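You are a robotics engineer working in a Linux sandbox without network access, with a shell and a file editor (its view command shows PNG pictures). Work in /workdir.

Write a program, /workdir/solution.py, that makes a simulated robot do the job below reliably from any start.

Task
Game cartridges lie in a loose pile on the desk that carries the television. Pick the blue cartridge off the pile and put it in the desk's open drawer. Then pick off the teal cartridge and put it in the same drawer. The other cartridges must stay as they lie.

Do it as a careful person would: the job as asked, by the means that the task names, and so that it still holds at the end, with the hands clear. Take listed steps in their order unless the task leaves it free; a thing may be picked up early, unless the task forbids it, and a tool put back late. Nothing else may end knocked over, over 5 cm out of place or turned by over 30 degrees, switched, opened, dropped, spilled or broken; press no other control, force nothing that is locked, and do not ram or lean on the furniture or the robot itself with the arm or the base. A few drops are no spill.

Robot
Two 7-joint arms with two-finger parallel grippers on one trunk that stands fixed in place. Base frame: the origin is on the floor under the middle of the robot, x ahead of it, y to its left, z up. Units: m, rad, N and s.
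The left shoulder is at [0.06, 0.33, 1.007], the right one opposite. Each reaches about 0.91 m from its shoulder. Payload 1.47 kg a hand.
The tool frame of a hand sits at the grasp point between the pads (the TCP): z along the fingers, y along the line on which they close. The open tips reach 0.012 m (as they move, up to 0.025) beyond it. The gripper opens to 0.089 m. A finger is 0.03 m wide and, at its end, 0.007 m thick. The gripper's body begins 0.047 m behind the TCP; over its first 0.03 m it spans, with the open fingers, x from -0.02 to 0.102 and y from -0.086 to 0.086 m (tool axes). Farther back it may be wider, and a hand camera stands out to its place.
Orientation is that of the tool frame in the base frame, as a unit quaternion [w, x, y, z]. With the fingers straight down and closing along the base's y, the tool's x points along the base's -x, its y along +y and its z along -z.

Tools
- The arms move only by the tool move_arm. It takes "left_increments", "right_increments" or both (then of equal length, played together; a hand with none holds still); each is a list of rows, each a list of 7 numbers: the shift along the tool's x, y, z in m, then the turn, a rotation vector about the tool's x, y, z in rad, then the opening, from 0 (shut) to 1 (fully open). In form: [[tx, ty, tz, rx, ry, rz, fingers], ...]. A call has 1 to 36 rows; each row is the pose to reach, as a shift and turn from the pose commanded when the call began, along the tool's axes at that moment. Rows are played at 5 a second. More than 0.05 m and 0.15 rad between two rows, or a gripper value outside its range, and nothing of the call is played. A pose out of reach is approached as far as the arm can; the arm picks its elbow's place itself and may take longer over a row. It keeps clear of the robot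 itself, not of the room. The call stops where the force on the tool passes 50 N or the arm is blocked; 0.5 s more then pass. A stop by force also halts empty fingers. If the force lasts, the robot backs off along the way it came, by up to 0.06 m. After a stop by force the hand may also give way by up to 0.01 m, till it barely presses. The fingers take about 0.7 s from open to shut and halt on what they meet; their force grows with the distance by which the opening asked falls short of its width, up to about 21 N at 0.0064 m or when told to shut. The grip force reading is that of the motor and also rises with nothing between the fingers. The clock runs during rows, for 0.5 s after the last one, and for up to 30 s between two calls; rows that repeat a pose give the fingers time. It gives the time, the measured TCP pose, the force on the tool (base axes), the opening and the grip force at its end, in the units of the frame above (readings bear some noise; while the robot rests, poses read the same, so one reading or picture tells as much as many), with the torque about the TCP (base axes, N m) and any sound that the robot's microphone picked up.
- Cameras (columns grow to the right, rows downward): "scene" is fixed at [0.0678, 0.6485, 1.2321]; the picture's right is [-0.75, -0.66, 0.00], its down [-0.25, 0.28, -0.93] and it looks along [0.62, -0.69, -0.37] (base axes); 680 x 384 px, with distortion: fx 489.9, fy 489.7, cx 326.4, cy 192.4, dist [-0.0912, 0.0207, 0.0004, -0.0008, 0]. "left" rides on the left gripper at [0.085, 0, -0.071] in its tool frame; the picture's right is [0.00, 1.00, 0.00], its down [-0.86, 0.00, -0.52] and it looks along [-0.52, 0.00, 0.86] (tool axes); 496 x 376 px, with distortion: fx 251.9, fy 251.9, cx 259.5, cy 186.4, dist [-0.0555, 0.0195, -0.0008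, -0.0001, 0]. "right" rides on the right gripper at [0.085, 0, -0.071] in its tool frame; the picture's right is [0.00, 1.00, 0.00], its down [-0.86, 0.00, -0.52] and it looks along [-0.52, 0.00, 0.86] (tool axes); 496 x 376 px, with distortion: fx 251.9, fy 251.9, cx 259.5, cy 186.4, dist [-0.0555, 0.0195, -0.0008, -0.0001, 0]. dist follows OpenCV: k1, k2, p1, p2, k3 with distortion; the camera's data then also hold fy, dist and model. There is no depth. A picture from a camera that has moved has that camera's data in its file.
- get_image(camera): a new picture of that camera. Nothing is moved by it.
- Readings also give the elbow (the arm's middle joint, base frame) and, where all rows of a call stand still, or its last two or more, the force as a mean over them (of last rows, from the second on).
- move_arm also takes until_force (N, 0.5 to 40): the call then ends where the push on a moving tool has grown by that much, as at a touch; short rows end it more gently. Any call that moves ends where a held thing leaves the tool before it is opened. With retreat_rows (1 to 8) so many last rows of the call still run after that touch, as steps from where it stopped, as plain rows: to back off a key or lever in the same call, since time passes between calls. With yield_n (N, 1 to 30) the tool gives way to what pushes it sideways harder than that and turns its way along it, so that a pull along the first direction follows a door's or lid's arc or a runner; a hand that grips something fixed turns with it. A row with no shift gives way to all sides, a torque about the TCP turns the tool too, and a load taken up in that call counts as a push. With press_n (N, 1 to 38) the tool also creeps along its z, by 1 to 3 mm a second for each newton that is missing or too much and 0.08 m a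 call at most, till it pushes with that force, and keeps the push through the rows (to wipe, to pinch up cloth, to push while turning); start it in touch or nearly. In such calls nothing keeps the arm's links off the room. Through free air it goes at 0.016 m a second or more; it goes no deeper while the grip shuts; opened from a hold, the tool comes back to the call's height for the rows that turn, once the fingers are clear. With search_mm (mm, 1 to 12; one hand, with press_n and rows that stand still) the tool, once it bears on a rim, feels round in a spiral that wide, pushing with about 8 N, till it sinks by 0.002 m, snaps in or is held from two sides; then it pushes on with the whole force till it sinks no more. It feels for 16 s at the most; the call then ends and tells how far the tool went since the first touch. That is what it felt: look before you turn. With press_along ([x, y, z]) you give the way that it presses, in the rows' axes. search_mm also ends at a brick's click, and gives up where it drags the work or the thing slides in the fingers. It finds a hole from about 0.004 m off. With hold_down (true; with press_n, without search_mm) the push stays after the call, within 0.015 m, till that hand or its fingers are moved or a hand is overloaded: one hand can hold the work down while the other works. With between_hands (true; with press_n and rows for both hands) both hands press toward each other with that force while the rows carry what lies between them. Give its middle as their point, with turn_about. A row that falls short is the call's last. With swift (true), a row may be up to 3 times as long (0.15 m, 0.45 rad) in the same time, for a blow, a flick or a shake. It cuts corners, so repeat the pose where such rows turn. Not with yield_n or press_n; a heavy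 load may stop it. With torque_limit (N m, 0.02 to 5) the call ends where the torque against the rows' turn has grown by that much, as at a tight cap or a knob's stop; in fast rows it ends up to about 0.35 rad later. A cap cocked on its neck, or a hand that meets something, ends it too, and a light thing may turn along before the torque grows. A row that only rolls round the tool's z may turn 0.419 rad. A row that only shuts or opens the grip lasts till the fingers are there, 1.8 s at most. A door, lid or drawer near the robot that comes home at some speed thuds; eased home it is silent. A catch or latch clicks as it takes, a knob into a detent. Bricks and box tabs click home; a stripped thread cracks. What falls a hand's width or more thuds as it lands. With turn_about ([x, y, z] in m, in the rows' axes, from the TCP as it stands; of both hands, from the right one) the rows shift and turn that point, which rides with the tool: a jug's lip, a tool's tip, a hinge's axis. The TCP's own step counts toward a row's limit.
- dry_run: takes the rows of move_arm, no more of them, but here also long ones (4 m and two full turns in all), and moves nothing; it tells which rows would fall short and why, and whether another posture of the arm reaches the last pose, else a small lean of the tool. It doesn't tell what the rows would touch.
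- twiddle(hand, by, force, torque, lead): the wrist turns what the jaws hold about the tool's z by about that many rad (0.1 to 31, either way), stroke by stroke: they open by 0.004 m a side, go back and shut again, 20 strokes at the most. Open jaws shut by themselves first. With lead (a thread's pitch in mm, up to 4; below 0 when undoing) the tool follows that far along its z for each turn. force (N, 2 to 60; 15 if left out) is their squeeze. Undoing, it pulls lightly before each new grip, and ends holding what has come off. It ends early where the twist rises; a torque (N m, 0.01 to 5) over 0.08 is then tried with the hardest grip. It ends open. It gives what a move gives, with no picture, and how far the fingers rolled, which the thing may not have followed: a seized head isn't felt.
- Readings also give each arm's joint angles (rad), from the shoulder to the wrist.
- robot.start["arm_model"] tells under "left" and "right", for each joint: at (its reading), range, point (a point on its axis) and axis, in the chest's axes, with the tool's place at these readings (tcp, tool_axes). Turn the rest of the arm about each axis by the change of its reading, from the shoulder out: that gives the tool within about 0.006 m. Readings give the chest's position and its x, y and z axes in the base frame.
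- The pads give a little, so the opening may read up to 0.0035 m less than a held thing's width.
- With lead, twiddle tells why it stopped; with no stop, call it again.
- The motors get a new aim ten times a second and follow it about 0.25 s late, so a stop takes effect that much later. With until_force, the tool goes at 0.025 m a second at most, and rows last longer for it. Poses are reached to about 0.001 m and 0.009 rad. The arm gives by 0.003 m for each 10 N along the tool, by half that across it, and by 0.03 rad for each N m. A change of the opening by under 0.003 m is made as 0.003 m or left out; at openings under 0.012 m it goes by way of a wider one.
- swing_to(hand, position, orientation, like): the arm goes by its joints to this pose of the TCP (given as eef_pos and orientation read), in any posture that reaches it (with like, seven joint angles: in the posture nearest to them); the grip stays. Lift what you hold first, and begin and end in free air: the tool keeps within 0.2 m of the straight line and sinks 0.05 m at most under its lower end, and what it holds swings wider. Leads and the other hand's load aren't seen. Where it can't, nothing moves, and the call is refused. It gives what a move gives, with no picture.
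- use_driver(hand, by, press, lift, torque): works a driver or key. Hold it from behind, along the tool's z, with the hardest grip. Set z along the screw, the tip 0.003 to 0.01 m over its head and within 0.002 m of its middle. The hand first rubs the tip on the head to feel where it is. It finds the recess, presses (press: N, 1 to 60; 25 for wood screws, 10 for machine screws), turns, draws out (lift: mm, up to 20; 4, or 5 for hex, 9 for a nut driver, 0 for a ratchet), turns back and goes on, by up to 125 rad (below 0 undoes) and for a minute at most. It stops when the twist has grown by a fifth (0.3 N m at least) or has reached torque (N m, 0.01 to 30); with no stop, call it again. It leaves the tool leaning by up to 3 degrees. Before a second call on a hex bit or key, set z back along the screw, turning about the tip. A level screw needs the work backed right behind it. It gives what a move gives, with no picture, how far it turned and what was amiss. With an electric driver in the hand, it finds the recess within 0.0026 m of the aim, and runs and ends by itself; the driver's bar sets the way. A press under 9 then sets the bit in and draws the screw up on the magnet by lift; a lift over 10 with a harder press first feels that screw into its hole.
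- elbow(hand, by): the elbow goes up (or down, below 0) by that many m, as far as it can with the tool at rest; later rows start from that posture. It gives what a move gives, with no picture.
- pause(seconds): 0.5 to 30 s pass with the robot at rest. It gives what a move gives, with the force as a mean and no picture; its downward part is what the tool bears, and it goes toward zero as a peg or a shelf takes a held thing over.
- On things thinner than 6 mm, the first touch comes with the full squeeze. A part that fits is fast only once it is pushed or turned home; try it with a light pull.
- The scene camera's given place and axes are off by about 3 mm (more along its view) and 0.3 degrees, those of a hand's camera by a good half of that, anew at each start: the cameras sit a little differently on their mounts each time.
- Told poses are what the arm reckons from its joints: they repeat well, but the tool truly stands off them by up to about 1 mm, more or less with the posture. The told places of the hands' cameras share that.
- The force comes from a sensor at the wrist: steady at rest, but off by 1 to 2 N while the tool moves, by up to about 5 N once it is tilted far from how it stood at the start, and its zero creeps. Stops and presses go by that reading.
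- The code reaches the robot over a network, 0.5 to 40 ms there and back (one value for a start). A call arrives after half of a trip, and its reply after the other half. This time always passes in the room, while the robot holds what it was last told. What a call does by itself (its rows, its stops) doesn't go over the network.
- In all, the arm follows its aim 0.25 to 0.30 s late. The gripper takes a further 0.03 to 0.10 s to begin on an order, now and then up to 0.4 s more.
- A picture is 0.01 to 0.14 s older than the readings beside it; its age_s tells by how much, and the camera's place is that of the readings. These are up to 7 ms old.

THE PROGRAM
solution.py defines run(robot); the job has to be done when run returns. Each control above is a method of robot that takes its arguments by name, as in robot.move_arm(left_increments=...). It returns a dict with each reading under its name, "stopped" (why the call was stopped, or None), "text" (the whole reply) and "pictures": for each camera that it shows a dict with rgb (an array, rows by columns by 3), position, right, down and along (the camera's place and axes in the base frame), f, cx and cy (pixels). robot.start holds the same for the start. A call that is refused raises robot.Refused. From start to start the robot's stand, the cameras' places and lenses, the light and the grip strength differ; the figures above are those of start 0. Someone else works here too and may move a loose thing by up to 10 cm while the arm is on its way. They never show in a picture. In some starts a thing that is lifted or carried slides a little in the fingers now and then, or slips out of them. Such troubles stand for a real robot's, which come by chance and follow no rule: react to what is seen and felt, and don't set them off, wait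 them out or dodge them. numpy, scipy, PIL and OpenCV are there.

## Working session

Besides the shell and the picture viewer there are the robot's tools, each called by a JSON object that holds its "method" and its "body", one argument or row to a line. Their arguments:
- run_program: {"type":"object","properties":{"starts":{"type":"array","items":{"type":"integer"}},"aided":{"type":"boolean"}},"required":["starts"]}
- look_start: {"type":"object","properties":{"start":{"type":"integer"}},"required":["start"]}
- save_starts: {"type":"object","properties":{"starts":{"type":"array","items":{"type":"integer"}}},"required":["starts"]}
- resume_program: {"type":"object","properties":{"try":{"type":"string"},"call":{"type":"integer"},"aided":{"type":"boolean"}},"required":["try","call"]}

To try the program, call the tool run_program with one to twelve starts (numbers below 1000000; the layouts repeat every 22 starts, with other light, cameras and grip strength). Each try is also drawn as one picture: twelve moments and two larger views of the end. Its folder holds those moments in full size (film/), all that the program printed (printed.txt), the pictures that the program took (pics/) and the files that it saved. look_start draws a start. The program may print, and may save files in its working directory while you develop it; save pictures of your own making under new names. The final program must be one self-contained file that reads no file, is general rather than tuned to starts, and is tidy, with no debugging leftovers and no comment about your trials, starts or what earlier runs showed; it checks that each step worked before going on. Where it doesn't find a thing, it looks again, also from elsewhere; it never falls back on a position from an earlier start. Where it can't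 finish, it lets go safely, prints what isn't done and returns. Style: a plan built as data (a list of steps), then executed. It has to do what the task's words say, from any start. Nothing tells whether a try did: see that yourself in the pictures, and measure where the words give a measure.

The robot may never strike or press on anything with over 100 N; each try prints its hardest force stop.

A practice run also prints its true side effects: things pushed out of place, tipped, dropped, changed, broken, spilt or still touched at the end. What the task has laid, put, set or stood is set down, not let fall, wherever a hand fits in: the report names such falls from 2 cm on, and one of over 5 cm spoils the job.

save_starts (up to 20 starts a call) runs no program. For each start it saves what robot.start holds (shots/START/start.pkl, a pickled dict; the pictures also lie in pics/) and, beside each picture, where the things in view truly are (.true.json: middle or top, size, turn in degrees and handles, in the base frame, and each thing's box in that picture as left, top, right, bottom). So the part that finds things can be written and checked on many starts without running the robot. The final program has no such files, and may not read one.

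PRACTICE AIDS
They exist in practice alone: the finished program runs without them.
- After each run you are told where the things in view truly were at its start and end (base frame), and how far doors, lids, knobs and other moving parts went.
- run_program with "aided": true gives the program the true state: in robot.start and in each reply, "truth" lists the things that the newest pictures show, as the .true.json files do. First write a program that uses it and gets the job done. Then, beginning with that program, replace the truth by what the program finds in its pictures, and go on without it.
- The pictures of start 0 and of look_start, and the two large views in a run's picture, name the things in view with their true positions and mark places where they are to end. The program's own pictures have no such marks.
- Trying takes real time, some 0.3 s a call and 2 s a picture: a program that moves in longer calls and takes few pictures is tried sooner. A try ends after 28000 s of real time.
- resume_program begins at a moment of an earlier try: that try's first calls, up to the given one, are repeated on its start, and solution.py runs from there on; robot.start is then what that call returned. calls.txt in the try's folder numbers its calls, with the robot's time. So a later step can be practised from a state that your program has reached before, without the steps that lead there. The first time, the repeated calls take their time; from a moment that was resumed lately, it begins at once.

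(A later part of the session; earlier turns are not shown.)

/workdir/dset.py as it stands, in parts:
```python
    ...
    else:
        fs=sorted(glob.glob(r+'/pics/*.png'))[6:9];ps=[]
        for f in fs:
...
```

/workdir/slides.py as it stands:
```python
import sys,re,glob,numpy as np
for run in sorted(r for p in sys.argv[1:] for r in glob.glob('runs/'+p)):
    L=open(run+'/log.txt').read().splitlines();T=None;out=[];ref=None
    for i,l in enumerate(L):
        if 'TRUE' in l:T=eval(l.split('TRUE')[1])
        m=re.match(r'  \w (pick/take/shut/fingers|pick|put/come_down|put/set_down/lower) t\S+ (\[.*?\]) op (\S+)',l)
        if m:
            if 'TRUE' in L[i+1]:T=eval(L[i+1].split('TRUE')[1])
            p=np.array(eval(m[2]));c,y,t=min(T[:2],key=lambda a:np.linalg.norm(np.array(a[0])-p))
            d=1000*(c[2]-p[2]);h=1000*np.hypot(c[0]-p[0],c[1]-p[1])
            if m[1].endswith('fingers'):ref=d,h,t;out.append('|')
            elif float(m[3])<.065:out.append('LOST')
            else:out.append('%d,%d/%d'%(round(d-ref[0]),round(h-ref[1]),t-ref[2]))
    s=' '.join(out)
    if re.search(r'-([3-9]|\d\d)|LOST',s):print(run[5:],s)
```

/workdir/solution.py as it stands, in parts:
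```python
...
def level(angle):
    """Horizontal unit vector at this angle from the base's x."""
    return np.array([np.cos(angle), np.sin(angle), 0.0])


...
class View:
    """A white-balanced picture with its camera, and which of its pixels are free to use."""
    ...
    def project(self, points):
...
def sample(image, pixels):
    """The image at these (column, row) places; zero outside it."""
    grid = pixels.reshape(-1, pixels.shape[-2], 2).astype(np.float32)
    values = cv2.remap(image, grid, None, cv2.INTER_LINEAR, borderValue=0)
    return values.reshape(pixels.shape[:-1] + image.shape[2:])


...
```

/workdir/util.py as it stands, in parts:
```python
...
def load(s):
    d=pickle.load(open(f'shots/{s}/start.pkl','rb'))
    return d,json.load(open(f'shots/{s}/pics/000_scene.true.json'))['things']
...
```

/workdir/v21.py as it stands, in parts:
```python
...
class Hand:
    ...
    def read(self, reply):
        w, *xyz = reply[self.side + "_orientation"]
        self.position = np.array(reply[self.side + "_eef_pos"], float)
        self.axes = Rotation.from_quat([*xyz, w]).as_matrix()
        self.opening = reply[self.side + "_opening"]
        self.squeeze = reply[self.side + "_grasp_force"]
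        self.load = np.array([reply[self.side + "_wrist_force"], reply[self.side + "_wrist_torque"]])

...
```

```bash
cd /workdir && python3 slides.py '01[0-8]_*' '02[02]_*'; echo; grep -c "put/come_down" runs/0*/log.txt | awk -F: '{s+=$2} END {print s, "logged carries"}'; cat t15.py | head -40
```

```text
010_start10 | 0,0/0 0,0/0 0,0/0 | -15,0/0 -16,0/-1 -15,-1/0
010_start14 | -2,0/2 -4,0/5 -4,0/5 | -1,0/0 -10,-1/6 -10,0/6
010_start5 | 0,0/0 -5,-1/1 -5,0/1
010_start8 | 0,0/0 -9,0/5 -8,-1/4 | -6,0/0 -10,0/4 -10,-1/3
011_start12 | 0,0/0 -5,0/4 -5,0/3 | 0,-1/0 -3,0/5 -4,0/5
011_start15 | 0,0/0 -1,0/0 -1,0/0 | 0,0/0 -8,1/6 -8,0/6
011_start5 | -14,-1/4 -16,0/10 -14,0/2 | LOST | 0,0/0 -2,0/5 -2,0/5
012_start0 | -16,0/-2 -17,0/0 -16,0/0 | 0,0/0 -1,0/2 -1,1/2
012_start20 | 0,0/0 -2,0/3 -2,0/3 | 0,0/0 -2,1/3 -3,1/3
012_start23 | 0,0/0 -3,1/4 -3,1/4 | LOST | 1,0/0 -7,-3/10 -7,-4/10
012_start24 | 0,1/0 -8,0/4 -7,0/4 | 1,0/0 0,0/0 1,1/0
012_start25 | -1,0/0 0,0/0 0,0/0 | 0,0/0 -3,-1/3 -3,-1/3
012_start27 | 0,0/0 -4,0/2 -3,0/2 | 0,0/0 -9,0/5 -9,0/5
012_start28 | -8,1/3 -11,0/10 -11,1/9 | -8,0/1 -11,0/8 -12,0/7
013_start29 | 0,0/0 -1,-3/3 0,-2/3 | 0,0/0 0,0/0 0,0/0
013_start31 | 0,-1/0 -3,0/2 -4,0/2 | -5,0/2 -10,0/6 -9,0/6
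013_start33 | 0,0/0 -26,87/0 | 0,0/0 1,0/0 0,1/0
013_start34 | 0,0/0 -4,1/5 | -1,0/0 -1,0/1 | 0,0/0 -8,-1/9
013_start35 | 0,1/0 -2,-4/0 -2,-4/0 | 0,1/0 0,1/0 0,0/0
014_start36 | -14,0/7 -15,0/13 -15,0/11 | 0,0/0 0,0/0 1,1/0 | 1,0/0 1,0/0 0,0/0
014_start39 | 0,0/0 -2,-4/-1 -2,-5/0 | 0,0/0 0,0/0 0,0/0
015_start31 | 0,1/0 -3,1/5 -3,1/5 | 0,0/0 0,0/-1 0,0/-1
015_start34 | 0,0/0 -4,0/6 | LOST | -1,0/0 -4,-5/16 | 0,0/0 -9,-6/17
015_start36 | -6,0/4 -7,0/4 -7,1/4 | 0,-1/0 -4,0/2 -4,0/2
016_start50 | 0,0/0 0,0/0 0,0/0 | 0,-1/0 -4,-1/6 -4,0/5

107 logged carries
from bench import *
for run in sorted(glob.glob('runs/009_*')+glob.glob('runs/010_*')):
    L=pickle.load(open(f'{run}/log.pkl','rb'))
    for i,e in enumerate(L):
        if e['tag']=='pick':
            T=truth([e]);k=max((0,1),key=lambda k:T[k].centre[2]);t=T[k];c=list(HUES)[k];v=mk(e);t0=time.time()
            r=search_box(colour_layers([v],HUES[c]),t.moved(np.r_[.003,0,.008,0,.1,0]),[.012,.012,.02,.35,.35,.1],700,8);f=snap_to_edges([v],r,[0,1,2,3,4,5])
            tt=[x for x in e['truth'] if x['name']=='game cartridge'][k]['tilt']
            print(run[5:],i,c,np.round((r.centre-t.centre)*1000,1),np.round((f.centre-t.centre)*1000,1),'slope %.1f %.1f true %d'%(np.degrees(r.slope),np.degrees(f.slope),tt-90),'sc %.2f %.2f'%(r.score,f.score),'%.1fs'%(time.time()-t0))Traceback (most recent call last):
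  File "/workdir/slides.py", line 3, in <module>
    L=open(run+'/log.txt').read().splitlines();T=None;out=[];ref=None
      ~~~~^^^^^^^^^^^^^^^^
FileNotFoundError: [Errno 2] No such file or directory: 'runs/017_start110/log.txt'
```

```bash
cd /workdir && python3 - <<'EOF'
import cv2,glob,numpy as np
fs=['runs/021_start140/pics/%s.png'%n for n in ('080_right','083_right','085_right','092_left','095_left')]+['runs/021_start140/film/'+sorted(__import__('os').listdir('runs/021_start140/film'))[7]]
print(sorted(__import__('os').listdir('runs/021_start140/film')))
ims=[cv2.imread(f) for f in fs];f=ims[-1];print(f.shape)
h,w=f.shape[:2];ims[-1]=cv2.resize(f[int(h*.3):int(h*.75),int(w*.2):int(w*.55)],(496,376),interpolation=cv2.INTER_CUBIC)
cv2.imwrite('s140.png',np.vstack([np.hstack(ims[:3]),np.hstack(ims[3:])]))
EOF
```

```text
['00_0s.png', '01_14s.png', '02_37s.png', '03_57s.png', '04_74s.png', '05_96s.png', '06_108s.png', '07_129s.png', '08_160s.png', '09_192s.png', '10_231s.png', '11_263s.png']
(400, 640, 3)
```

View /workdir/s140.png

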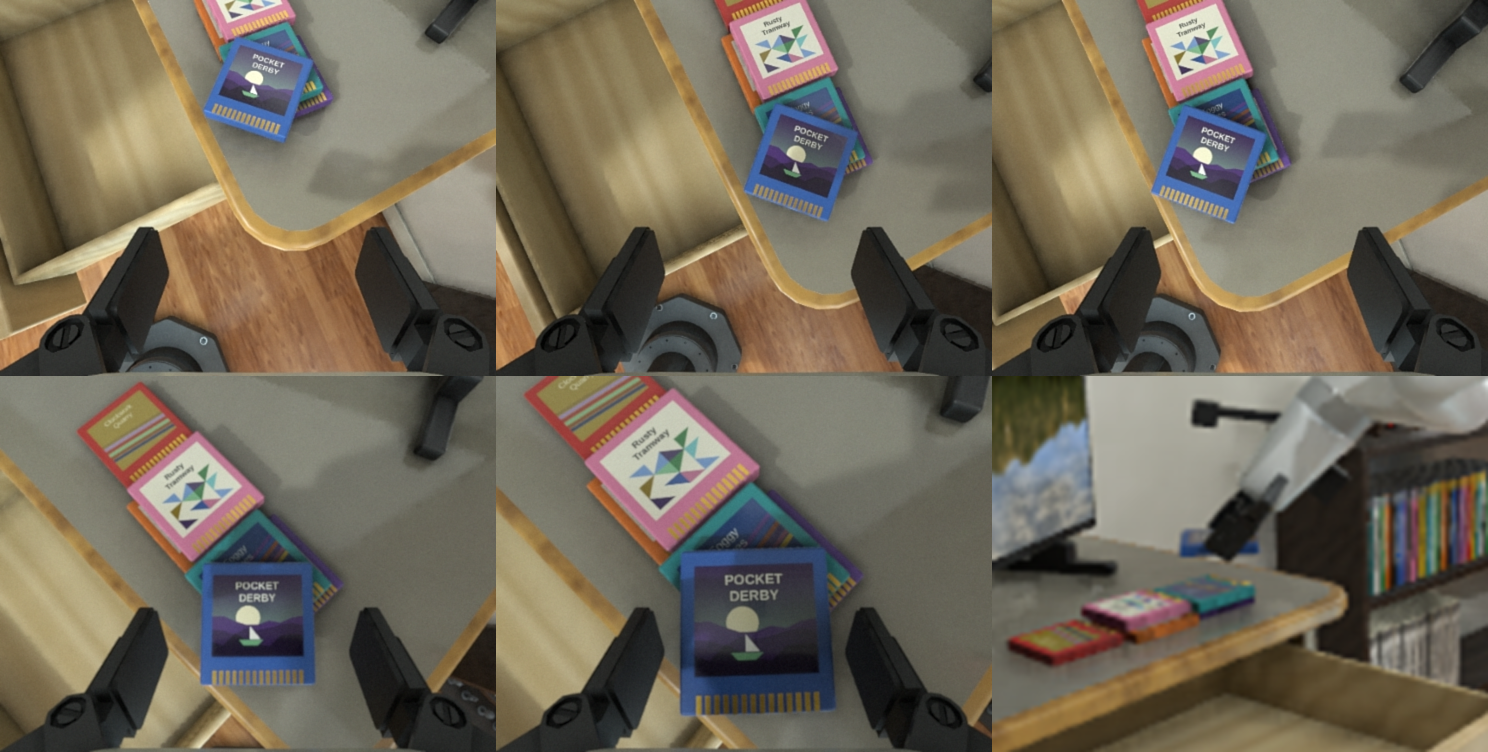

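```bash
cd /workdir && cp v21.py solution.py && cmp solution.py prog.py && md5sum solution.py
```

```text
b20480cce8f10f59664b3f6606c7d80c  solution.py
```

{"method": "run_program", "body": {
  "starts": [154,155,156,157,158,159,160,161,162,163,164,165]
}}

```text
start 154: the program ran to its end; ended at 210 s after 125 calls; force stops 0; side effects: none; picture: runs/023_start154/film.png
truly, at the start (base frame, m): game cartridge middle [0.843, -0.055, 0.83], turned -45.0 degrees; near maple desk drawer compartment top [0.804, 0.156, 0.678], turned -132.0 degrees; game cartridge middle [0.838, -0.06, 0.818], turned -45.0 degrees; game cartridge middle [0.9, -0.012, 0.818], turned -45.0 degrees; near maple desk drawer middle [0.783, 0.178, 0.699], slid to 0.28 (shut 0.0, open 0.28)
truly, at the end (base frame, m): game cartridge middle [0.875, 0.261, 0.684], turned -52.0 degrees; near maple desk drawer compartment top [0.804, 0.156, 0.678], turned -132.0 degrees; game cartridge middle [0.802, 0.192, 0.684], turned -42.0 degrees; game cartridge middle [0.9, -0.012, 0.818], turned -45.0 degrees
truly, parts that move: near maple desk drawer slides from 0 (shut) to 280 (open) mm: 280 at the start, 280 to 280 on the way, 280 at the end; television source button slides from 0 (shut) to 3 (open) mm: -0 at the start, -0 to -0 on the way, -0 at the end; television power button slides from 0 (shut) to 3 (open) mm: -0 at the start, -0 to -0 on the way, -0 at the end
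Both cartridges lie in the drawer.

start 155: the program ran to its end; ended at 217 s after 125 calls; force stops 0; side effects: none; picture: runs/023_start155/film.png
truly, at the start (base frame, m): game cartridge middle [0.737, -0.019, 0.83], turned -45.0 degrees; near maple desk drawer compartment top [0.698, 0.192, 0.678], turned -132.0 degrees; game cartridge middle [0.732, -0.024, 0.818], turned -45.0 degrees; game cartridge middle [0.794, 0.023, 0.818], turned -45.0 degrees; game cartridge middle [0.734, -0.037, 0.806], turned -45.0 degrees; game cartridge middle [0.785, 0.029, 0.806], turned -45.0 degrees
truly, at the end (base frame, m): game cartridge middle [0.763, 0.309, 0.684], turned -41.0 degrees; near maple desk drawer compartment top [0.698, 0.192, 0.678], turned -132.0 degrees; game cartridge middle [0.7, 0.24, 0.684], turned -41.0 degrees; game cartridge middle [0.794, 0.024, 0.818], turned -45.0 degrees; alarm clock hour button middle [0.492, -0.725, 0.938], slid to -0.0 (shut 0.0, open 0.003); alarm clock minute button middle [0.463, -0.753, 0.938], slid to -0.0 (shut 0.0, open 0.003)
truly, parts that move: alarm clock hour button slides from 0 (shut) to 3 (open) mm: -0 at the start, -0 to -0 on the way, -0 at the end; alarm clock minute button slides from 0 (shut) to 3 (open) mm: -0 at the start, -0 to -0 on the way, -0 at the end; near maple desk drawer slides from 0 (shut) to 280 (open) mm: 280 at the start, 280 to 280 on the way, 280 at the end; television source button slides from 0 (shut) to 3 (open) mm: -0 at the start, -0 to -0 on the way, -0 at the end; television power button slides from 0 (shut) to 3 (open) mm: -0 at the start, -0 to -0 on the way, -0 at the end
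Both cartridges lie in the drawer.

start 156: the program ran to its end; ended at 211 s after 125 calls; force stops 0; side effects: none; picture: runs/023_start156/film.png
truly, at the start (base frame, m): game cartridge middle [0.772, -0.055, 0.83], turned -45.0 degrees; near maple desk drawer compartment top [0.734, 0.156, 0.678], turned -132.0 degrees; game cartridge middle [0.768, -0.06, 0.818], turned -45.0 degrees; game cartridge middle [0.829, -0.012, 0.818], turned -45.0 degrees; game cartridge middle [0.769, -0.072, 0.806], turned -45.0 degrees; near maple desk drawer middle [0.713, 0.178, 0.699], slid to 0.28 (shut 0.0, open 0.28)
truly, at the end (base frame, m): game cartridge middle [0.8, 0.268, 0.684], turned -43.0 degrees; near maple desk drawer compartment top [0.734, 0.156, 0.678], turned -132.0 degrees; game cartridge middle [0.741, 0.201, 0.684], turned -43.0 degrees; game cartridge middle [0.829, -0.012, 0.818], turned -45.0 degrees
truly, parts that move: near maple desk drawer slides from 0 (shut) to 280 (open) mm: 280 at the start, 280 to 280 on the way, 280 at the end; television source button slides from 0 (shut) to 3 (open) mm: -0 at the start, -0 to -0 on the way, -0 at the end; television power button slides from 0 (shut) to 3 (open) mm: -0 at the start, -0 to -0 on the way, -0 at the end
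Both cartridges lie in the drawer.

start 157: the program ran to its end; ended at 281 s after 167 calls; force stops 0; side effects: none; picture: runs/023_start157/film.png
truly, at the start (base frame, m): game cartridge middle [0.843, -0.055, 0.83], turned -45.0 degrees; near maple desk drawer compartment top [0.804, 0.157, 0.678], turned -132.0 degrees; game cartridge middle [0.838, -0.059, 0.818], turned -45.0 degrees; game cartridge middle [0.9, -0.012, 0.818], turned -45.0 degrees
truly, at the end (base frame, m): game cartridge middle [0.872, 0.256, 0.684], turned -52.0 degrees; near maple desk drawer compartment top [0.804, 0.157, 0.678], turned -132.0 degrees; game cartridge middle [0.794, 0.193, 0.684], turned -42.0 degrees; game cartridge middle [0.9, -0.012, 0.818], turned -45.0 degrees
truly, parts that move: near maple desk drawer slides from 0 (shut) to 280 (open) mm: 280 at the start, 280 to 280 on the way, 280 at the end; television source button slides from 0 (shut) to 3 (open) mm: -0 at the start, -0 to -0 on the way, -0 at the end; television power button slides from 0 (shut) to 3 (open) mm: -0 at the start, -0 to -0 on the way, -0 at the end
Could not ease the blue cartridge out: the cartridge is no longer between the fingers.
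Could not pick the blue cartridge off the pile: the cartridge is no longer between the fingers.
Both cartridges lie in the drawer.

start 158: the program ran to its end; ended at 217 s after 125 calls; force stops 0; side effects: none; picture: runs/023_start158/film.png
truly, at the start (base frame, m): game cartridge middle [0.737, -0.02, 0.83], turned -45.0 degrees; near maple desk drawer compartment top [0.698, 0.192, 0.678], turned -132.0 degrees; game cartridge middle [0.732, -0.024, 0.818], turned -45.0 degrees; game cartridge middle [0.794, 0.023, 0.818], turned -45.0 degrees
truly, at the end (base frame, m): game cartridge middle [0.759, 0.308, 0.684], turned -40.0 degrees; near maple desk drawer compartment top [0.698, 0.192, 0.678], turned -132.0 degrees; game cartridge middle [0.693, 0.234, 0.684], turned -41.0 degrees; game cartridge middle [0.794, 0.023, 0.818], turned -45.0 degrees
truly, parts that move: near maple desk drawer slides from 0 (shut) to 280 (open) mm: 280 at the start, 280 to 280 on the way, 280 at the end; television source button slides from 0 (shut) to 3 (open) mm: -0 at the start, -0 to -0 on the way, -0 at the end; television power button slides from 0 (shut) to 3 (open) mm: -0 at the start, -0 to -0 on the way, -0 at the end
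Both cartridges lie in the drawer.

start 159: the program ran to its end; ended at 273 s after 162 calls; force stops 0; side effects: none; picture: runs/023_start159/film.png
truly, at the start (base frame, m): game cartridge middle [0.772, -0.055, 0.83], turned -45.0 degrees; near maple desk drawer compartment top [0.734, 0.156, 0.678], turned -132.0 degrees; game cartridge middle [0.768, -0.06, 0.818], turned -45.0 degrees; game cartridge middle [0.829, -0.012, 0.818], turned -45.0 degrees
truly, at the end (base frame, m): game cartridge middle [0.8, 0.265, 0.684], turned -43.0 degrees; near maple desk drawer compartment top [0.734, 0.156, 0.678], turned -132.0 degrees; game cartridge middle [0.74, 0.2, 0.684], turned -44.0 degrees; game cartridge middle [0.829, -0.012, 0.818], turned -45.0 degrees
truly, parts that move: near maple desk drawer slides from 0 (shut) to 280 (open) mm: 280 at the start, 280 to 280 on the way, 280 at the end; television source button slides from 0 (shut) to 3 (open) mm: -0 at the start, -0 to -0 on the way, -0 at the end; television power button slides from 0 (shut) to 3 (open) mm: -0 at the start, -0 to -0 on the way, -0 at the end
Could not pick the blue cartridge off the pile: the fingers have no room beside the blue cartridge.
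Both cartridges lie in the drawer.

start 160: the program ran to its end; ended at 210 s after 125 calls; force stops 0; side effects: none; picture: runs/023_start160/film.png
truly, at the start (base frame, m): game cartridge middle [0.843, -0.055, 0.83], turned -45.0 degrees; near maple desk drawer compartment top [0.804, 0.157, 0.678], turned -132.0 degrees; game cartridge middle [0.838, -0.059, 0.818], turned -45.0 degrees; game cartridge middle [0.9, -0.012, 0.818], turned -45.0 degrees
truly, at the end (base frame, m): game cartridge middle [0.753, 0.124, 0.684], turned -75.0 degrees; near maple desk drawer compartment top [0.804, 0.157, 0.678], turned -132.0 degrees; game cartridge middle [0.871, 0.261, 0.684], turned -52.0 degrees; game cartridge middle [0.9, -0.012, 0.818], turned -45.0 degrees
truly, parts that move: near maple desk drawer slides from 0 (shut) to 280 (open) mm: 280 at the start, 280 to 280 on the way, 280 at the end; television source button slides from 0 (shut) to 3 (open) mm: -0 at the start, -0 to -0 on the way, -0 at the end; television power button slides from 0 (shut) to 3 (open) mm: -0 at the start, -0 to -0 on the way, -0 at the end
Both cartridges lie in the drawer.

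start 161: the program ran to its end; ended at 214 s after 125 calls; force stops 0; side effects: none; picture: runs/023_start161/film.png
truly, at the start (base frame, m): game cartridge middle [0.737, -0.02, 0.83], turned -45.0 degrees; near maple desk drawer compartment top [0.698, 0.192, 0.678], turned -132.0 degrees; game cartridge middle [0.732, -0.024, 0.818], turned -45.0 degrees; game cartridge middle [0.794, 0.023, 0.818], turned -45.0 degrees; near maple desk drawer middle [0.677, 0.214, 0.699], slid to 0.28 (shut 0.0, open 0.28)
truly, at the end (base frame, m): game cartridge middle [0.759, 0.31, 0.684], turned -40.0 degrees; near maple desk drawer compartment top [0.698, 0.192, 0.678], turned -132.0 degrees; game cartridge middle [0.701, 0.243, 0.684], turned -40.0 degrees; game cartridge middle [0.794, 0.023, 0.818], turned -45.0 degrees
truly, parts that move: near maple desk drawer slides from 0 (shut) to 280 (open) mm: 280 at the start, 280 to 280 on the way, 280 at the end; television source button slides from 0 (shut) to 3 (open) mm: -0 at the start, -0 to -0 on the way, -0 at the end; television power button slides from 0 (shut) to 3 (open) mm: -0 at the start, -0 to -0 on the way, -0 at the end
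Both cartridges lie in the drawer.

start 162: the program ran to its end; ended at 219 s after 127 calls; force stops 0; side effects: none; picture: runs/023_start162/film.png
truly, at the start (base frame, m): game cartridge middle [0.772, -0.055, 0.83], turned -45.0 degrees; near maple desk drawer compartment top [0.733, 0.157, 0.678], turned -132.0 degrees; game cartridge middle [0.768, -0.059, 0.818], turned -45.0 degrees; game cartridge middle [0.829, -0.012, 0.818], turned -45.0 degrees; game cartridge middle [0.769, -0.072, 0.806], turned -45.0 degrees
truly, at the end (base frame, m): game cartridge middle [0.802, 0.273, 0.684], turned -44.0 degrees; near maple desk drawer compartment top [0.733, 0.157, 0.678], turned -132.0 degrees; game cartridge middle [0.742, 0.204, 0.684], turned -44.0 degrees; game cartridge middle [0.829, -0.012, 0.818], turned -45.0 degrees
truly, parts that move: near maple desk drawer slides from 0 (shut) to 280 (open) mm: 280 at the start, 280 to 280 on the way, 280 at the end; television source button slides from 0 (shut) to 3 (open) mm: -0 at the start, -0 to -0 on the way, -0 at the end; television power button slides from 0 (shut) to 3 (open) mm: -0 at the start, -0 to -0 on the way, -0 at the end
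Could not ease the blue cartridge out: the cartridge is no longer between the fingers.
Could not ease the teal cartridge out: the cartridge is no longer between the fingers.
Both cartridges lie in the drawer.

start 163: the program ran to its end; ended at 214 s after 125 calls; force stops 0; side effects: none; picture: runs/023_start163/film.png
truly, at the start (base frame, m): game cartridge middle [0.772, -0.055, 0.83], turned -45.0 degrees; near maple desk drawer compartment top [0.733, 0.157, 0.678], turned -132.0 degrees; game cartridge middle [0.768, -0.059, 0.818], turned -45.0 degrees; game cartridge middle [0.829, -0.012, 0.818], turned -45.0 degrees; game cartridge middle [0.769, -0.072, 0.806], turned -45.0 degrees
truly, at the end (base frame, m): game cartridge middle [0.799, 0.272, 0.684], turned -44.0 degrees; near maple desk drawer compartment top [0.733, 0.157, 0.678], turned -132.0 degrees; game cartridge middle [0.739, 0.205, 0.684], turned -44.0 degrees; game cartridge middle [0.829, -0.012, 0.818], turned -45.0 degrees
truly, parts that move: near maple desk drawer slides from 0 (shut) to 280 (open) mm: 280 at the start, 280 to 280 on the way, 280 at the end; television source button slides from 0 (shut) to 3 (open) mm: -0 at the start, -0 to -0 on the way, -0 at the end; television power button slides from 0 (shut) to 3 (open) mm: -0 at the start, -0 to -0 on the way, -0 at the end
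Both cartridges lie in the drawer.

start 164: the program ran to its end; ended at 213 s after 125 calls; force stops 0; side effects: none; picture: runs/023_start164/film.png
truly, at the start (base frame, m): game cartridge middle [0.772, -0.055, 0.83], turned -45.0 degrees; near maple desk drawer compartment top [0.733, 0.157, 0.678], turned -132.0 degrees; game cartridge middle [0.768, -0.059, 0.818], turned -45.0 degrees; game cartridge middle [0.829, -0.012, 0.818], turned -45.0 degrees; game cartridge middle [0.769, -0.072, 0.806], turned -45.0 degrees; near maple desk drawer middle [0.713, 0.179, 0.699], slid to 0.28 (shut 0.0, open 0.28)
truly, at the end (base frame, m): game cartridge middle [0.797, 0.267, 0.684], turned -44.0 degrees; near maple desk drawer compartment top [0.733, 0.157, 0.678], turned -132.0 degrees; game cartridge middle [0.729, 0.192, 0.684], turned -43.0 degrees; game cartridge middle [0.829, -0.012, 0.818], turned -45.0 degrees
truly, parts that move: near maple desk drawer slides from 0 (shut) to 280 (open) mm: 280 at the start, 280 to 280 on the way, 280 at the end; television source button slides from 0 (shut) to 3 (open) mm: -0 at the start, -0 to -0 on the way, -0 at the end; television power button slides from 0 (shut) to 3 (open) mm: -0 at the start, -0 to -0 on the way, -0 at the end
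Both cartridges lie in the drawer.

start 165: the program ran to its end; ended at 212 s after 125 calls; force stops 0; side effects: none; picture: runs/023_start165/film.png
truly, at the start (base frame, m): game cartridge middle [0.772, -0.055, 0.83], turned -45.0 degrees; near maple desk drawer compartment top [0.733, 0.157, 0.678], turned -132.0 degrees; game cartridge middle [0.768, -0.059, 0.818], turned -45.0 degrees; game cartridge middle [0.829, -0.012, 0.818], turned -45.0 degrees; near maple desk drawer middle [0.713, 0.179, 0.699], slid to 0.28 (shut 0.0, open 0.28); game cartridge middle [0.769, -0.072, 0.806], turned -45.0 degrees
truly, at the end (base frame, m): game cartridge middle [0.798, 0.265, 0.684], turned -44.0 degrees; near maple desk drawer compartment top [0.733, 0.157, 0.678], turned -132.0 degrees; game cartridge middle [0.731, 0.191, 0.684], turned -45.0 degrees; game cartridge middle [0.829, -0.012, 0.818], turned -45.0 degrees
truly, parts that move: near maple desk drawer slides from 0 (shut) to 280 (open) mm: 280 at the start, 280 to 280 on the way, 280 at the end; television source button slides from 0 (shut) to 3 (open) mm: -0 at the start, -0 to -0 on the way, -0 at the end; television power button slides from 0 (shut) to 3 (open) mm: -0 at the start, -0 to -0 on the way, -0 at the end
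Both cartridges lie in the drawer.
```

```bash
cd /workdir; python3 - <<'EOF'
import cv2,glob,json,numpy as np
from solution import *
B={0:(.843,-.055),1:(.737,-.02),2:(.772,-.055)}
lay=lambda s:0 if s%22 in (0,3,6) else 1 if s%22 in (1,4,7) else 2
tiles=[]
for r in sorted(glob.glob('runs/021_*')+glob.glob('runs/023_*')):
    s=int(r.split('start')[1]);o=np.r_[B[lay(s)],.812];u,v=level(np.radians(48)),level(np.radians(-42))
    a,b=np.meshgrid(np.linspace(-.1,.3,260),np.linspace(-.25,.09,220));P=o+a[...,None]*u+b[...,None]*v
    best=None
    for f in sorted(glob.glob(r+'/pics/*.png'))[-3:]:
        p=json.load(open(f[:-4]+'.json'));p['rgb']=cv2.imread(f)[:,:,::-1].copy();V=View(p)
        px=V.project(o+np.array([[-.04,-.02,0],[0,0,0],[.11,.1,0]]));m=np.min([px[:,0],px[:,1],496-px[:,0],376-px[:,1]])
        if best is None or m>best[0]:best=m,V
    t=np.uint8(np.clip(sample(best[1].rgb,best[1].project(P))[::-1,::-1,::-1]*255,0,255)).copy()
    cv2.putText(t,str(s),(4,214),0,.6,(0,255,255),2);tiles.append(t)
cv2.imwrite('ends.png',np.vstack([np.hstack(tiles[i:i+6]) for i in range(0,24,6)]))
EOF
md5sum solution.py; grep -l "no longer between" runs/02[13]_*/printed.txt; cat runs/02[13]_*/printed.txt | sort | uniq -c
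```

```text
b20480cce8f10f59664b3f6606c7d80c  solution.py
runs/021_start136/printed.txt
runs/021_start140/printed.txt
runs/023_start157/printed.txt
runs/023_start162/printed.txt
     24 Both cartridges lie in the drawer.
      3 Could not ease the blue cartridge out: the cartridge is no longer between the fingers.
      2 Could not ease the teal cartridge out: the cartridge is no longer between the fingers.
      1 Could not pick the blue cartridge off the pile: the cartridge is no longer between the fingers.
      1 Could not pick the blue cartridge off the pile: the fingers have no room beside the blue cartridge.
      1 Could not put the blue cartridge in the drawer: the cartridge is no longer between the fingers.
```

View /workdir/ends.png

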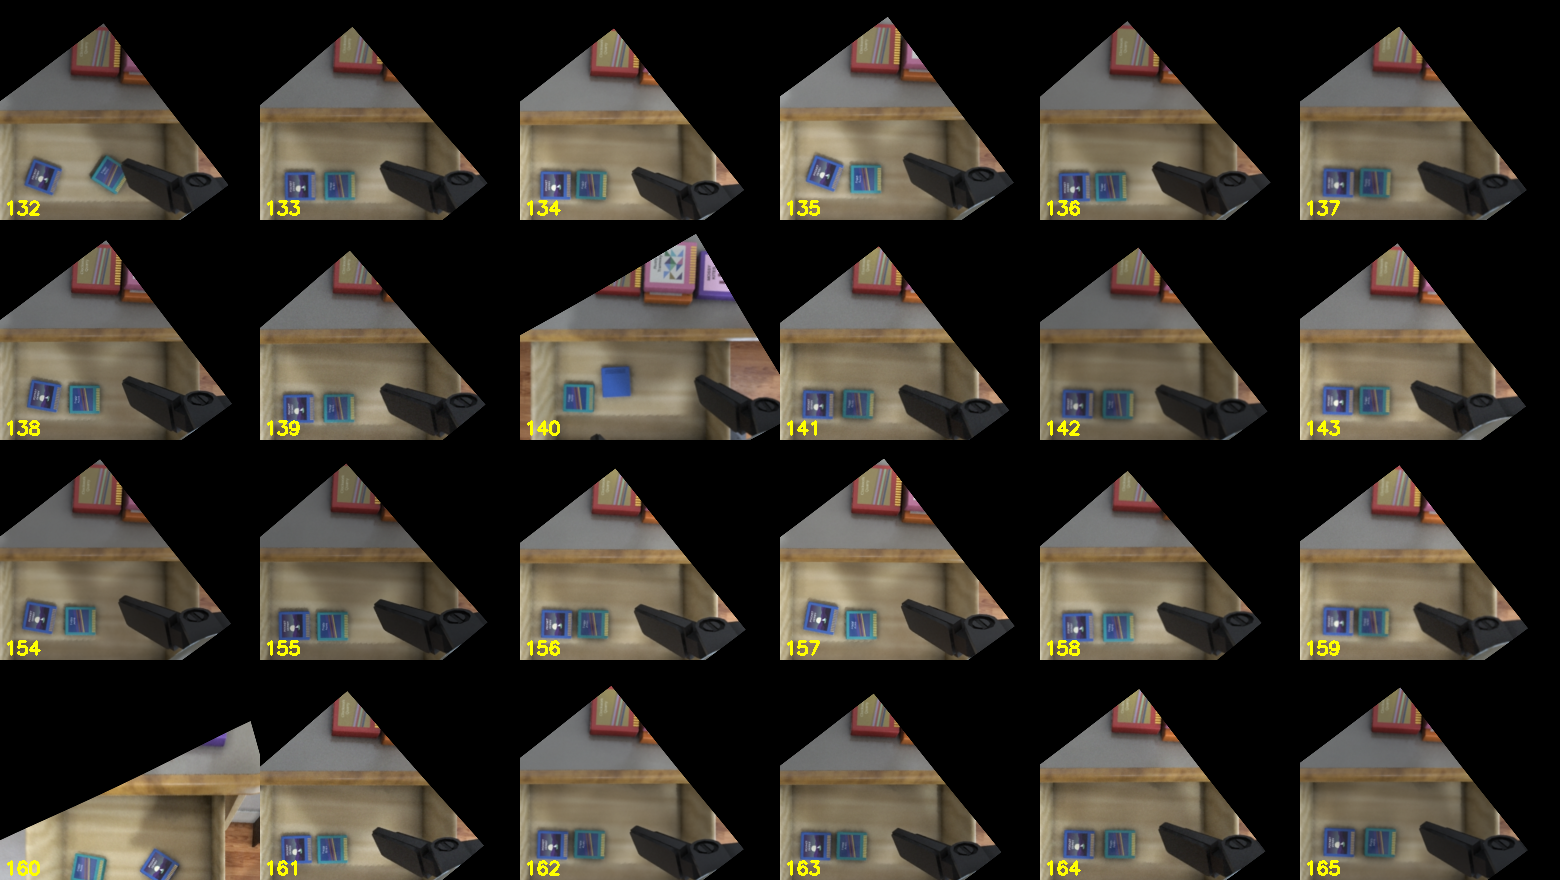

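View /workdir/runs/023_start157/film.png

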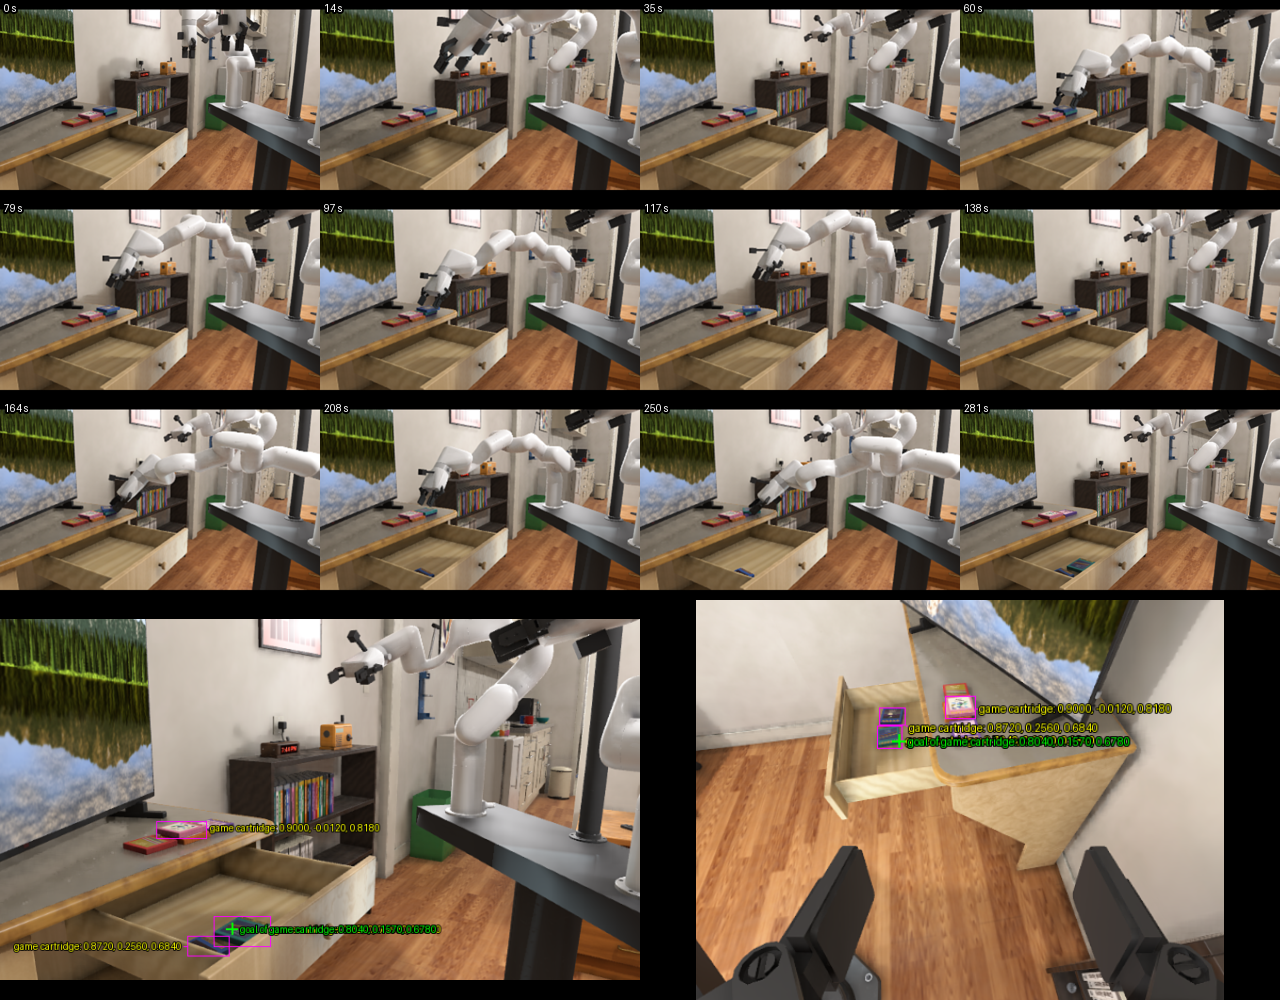

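```bash
cd /workdir && md5sum solution.py v21.py && wc -l solution.py && python -c "import ast;ast.parse(open('solution.py').read());print('parses')" && grep -nE "truth|open\(|pickle|imwrite|np\.save|np\.load" solution.py | head
```

```text
b20480cce8f10f59664b3f6606c7d80c  solution.py
b20480cce8f10f59664b3f6606c7d80c  v21.py
1024 solution.py
parses
```

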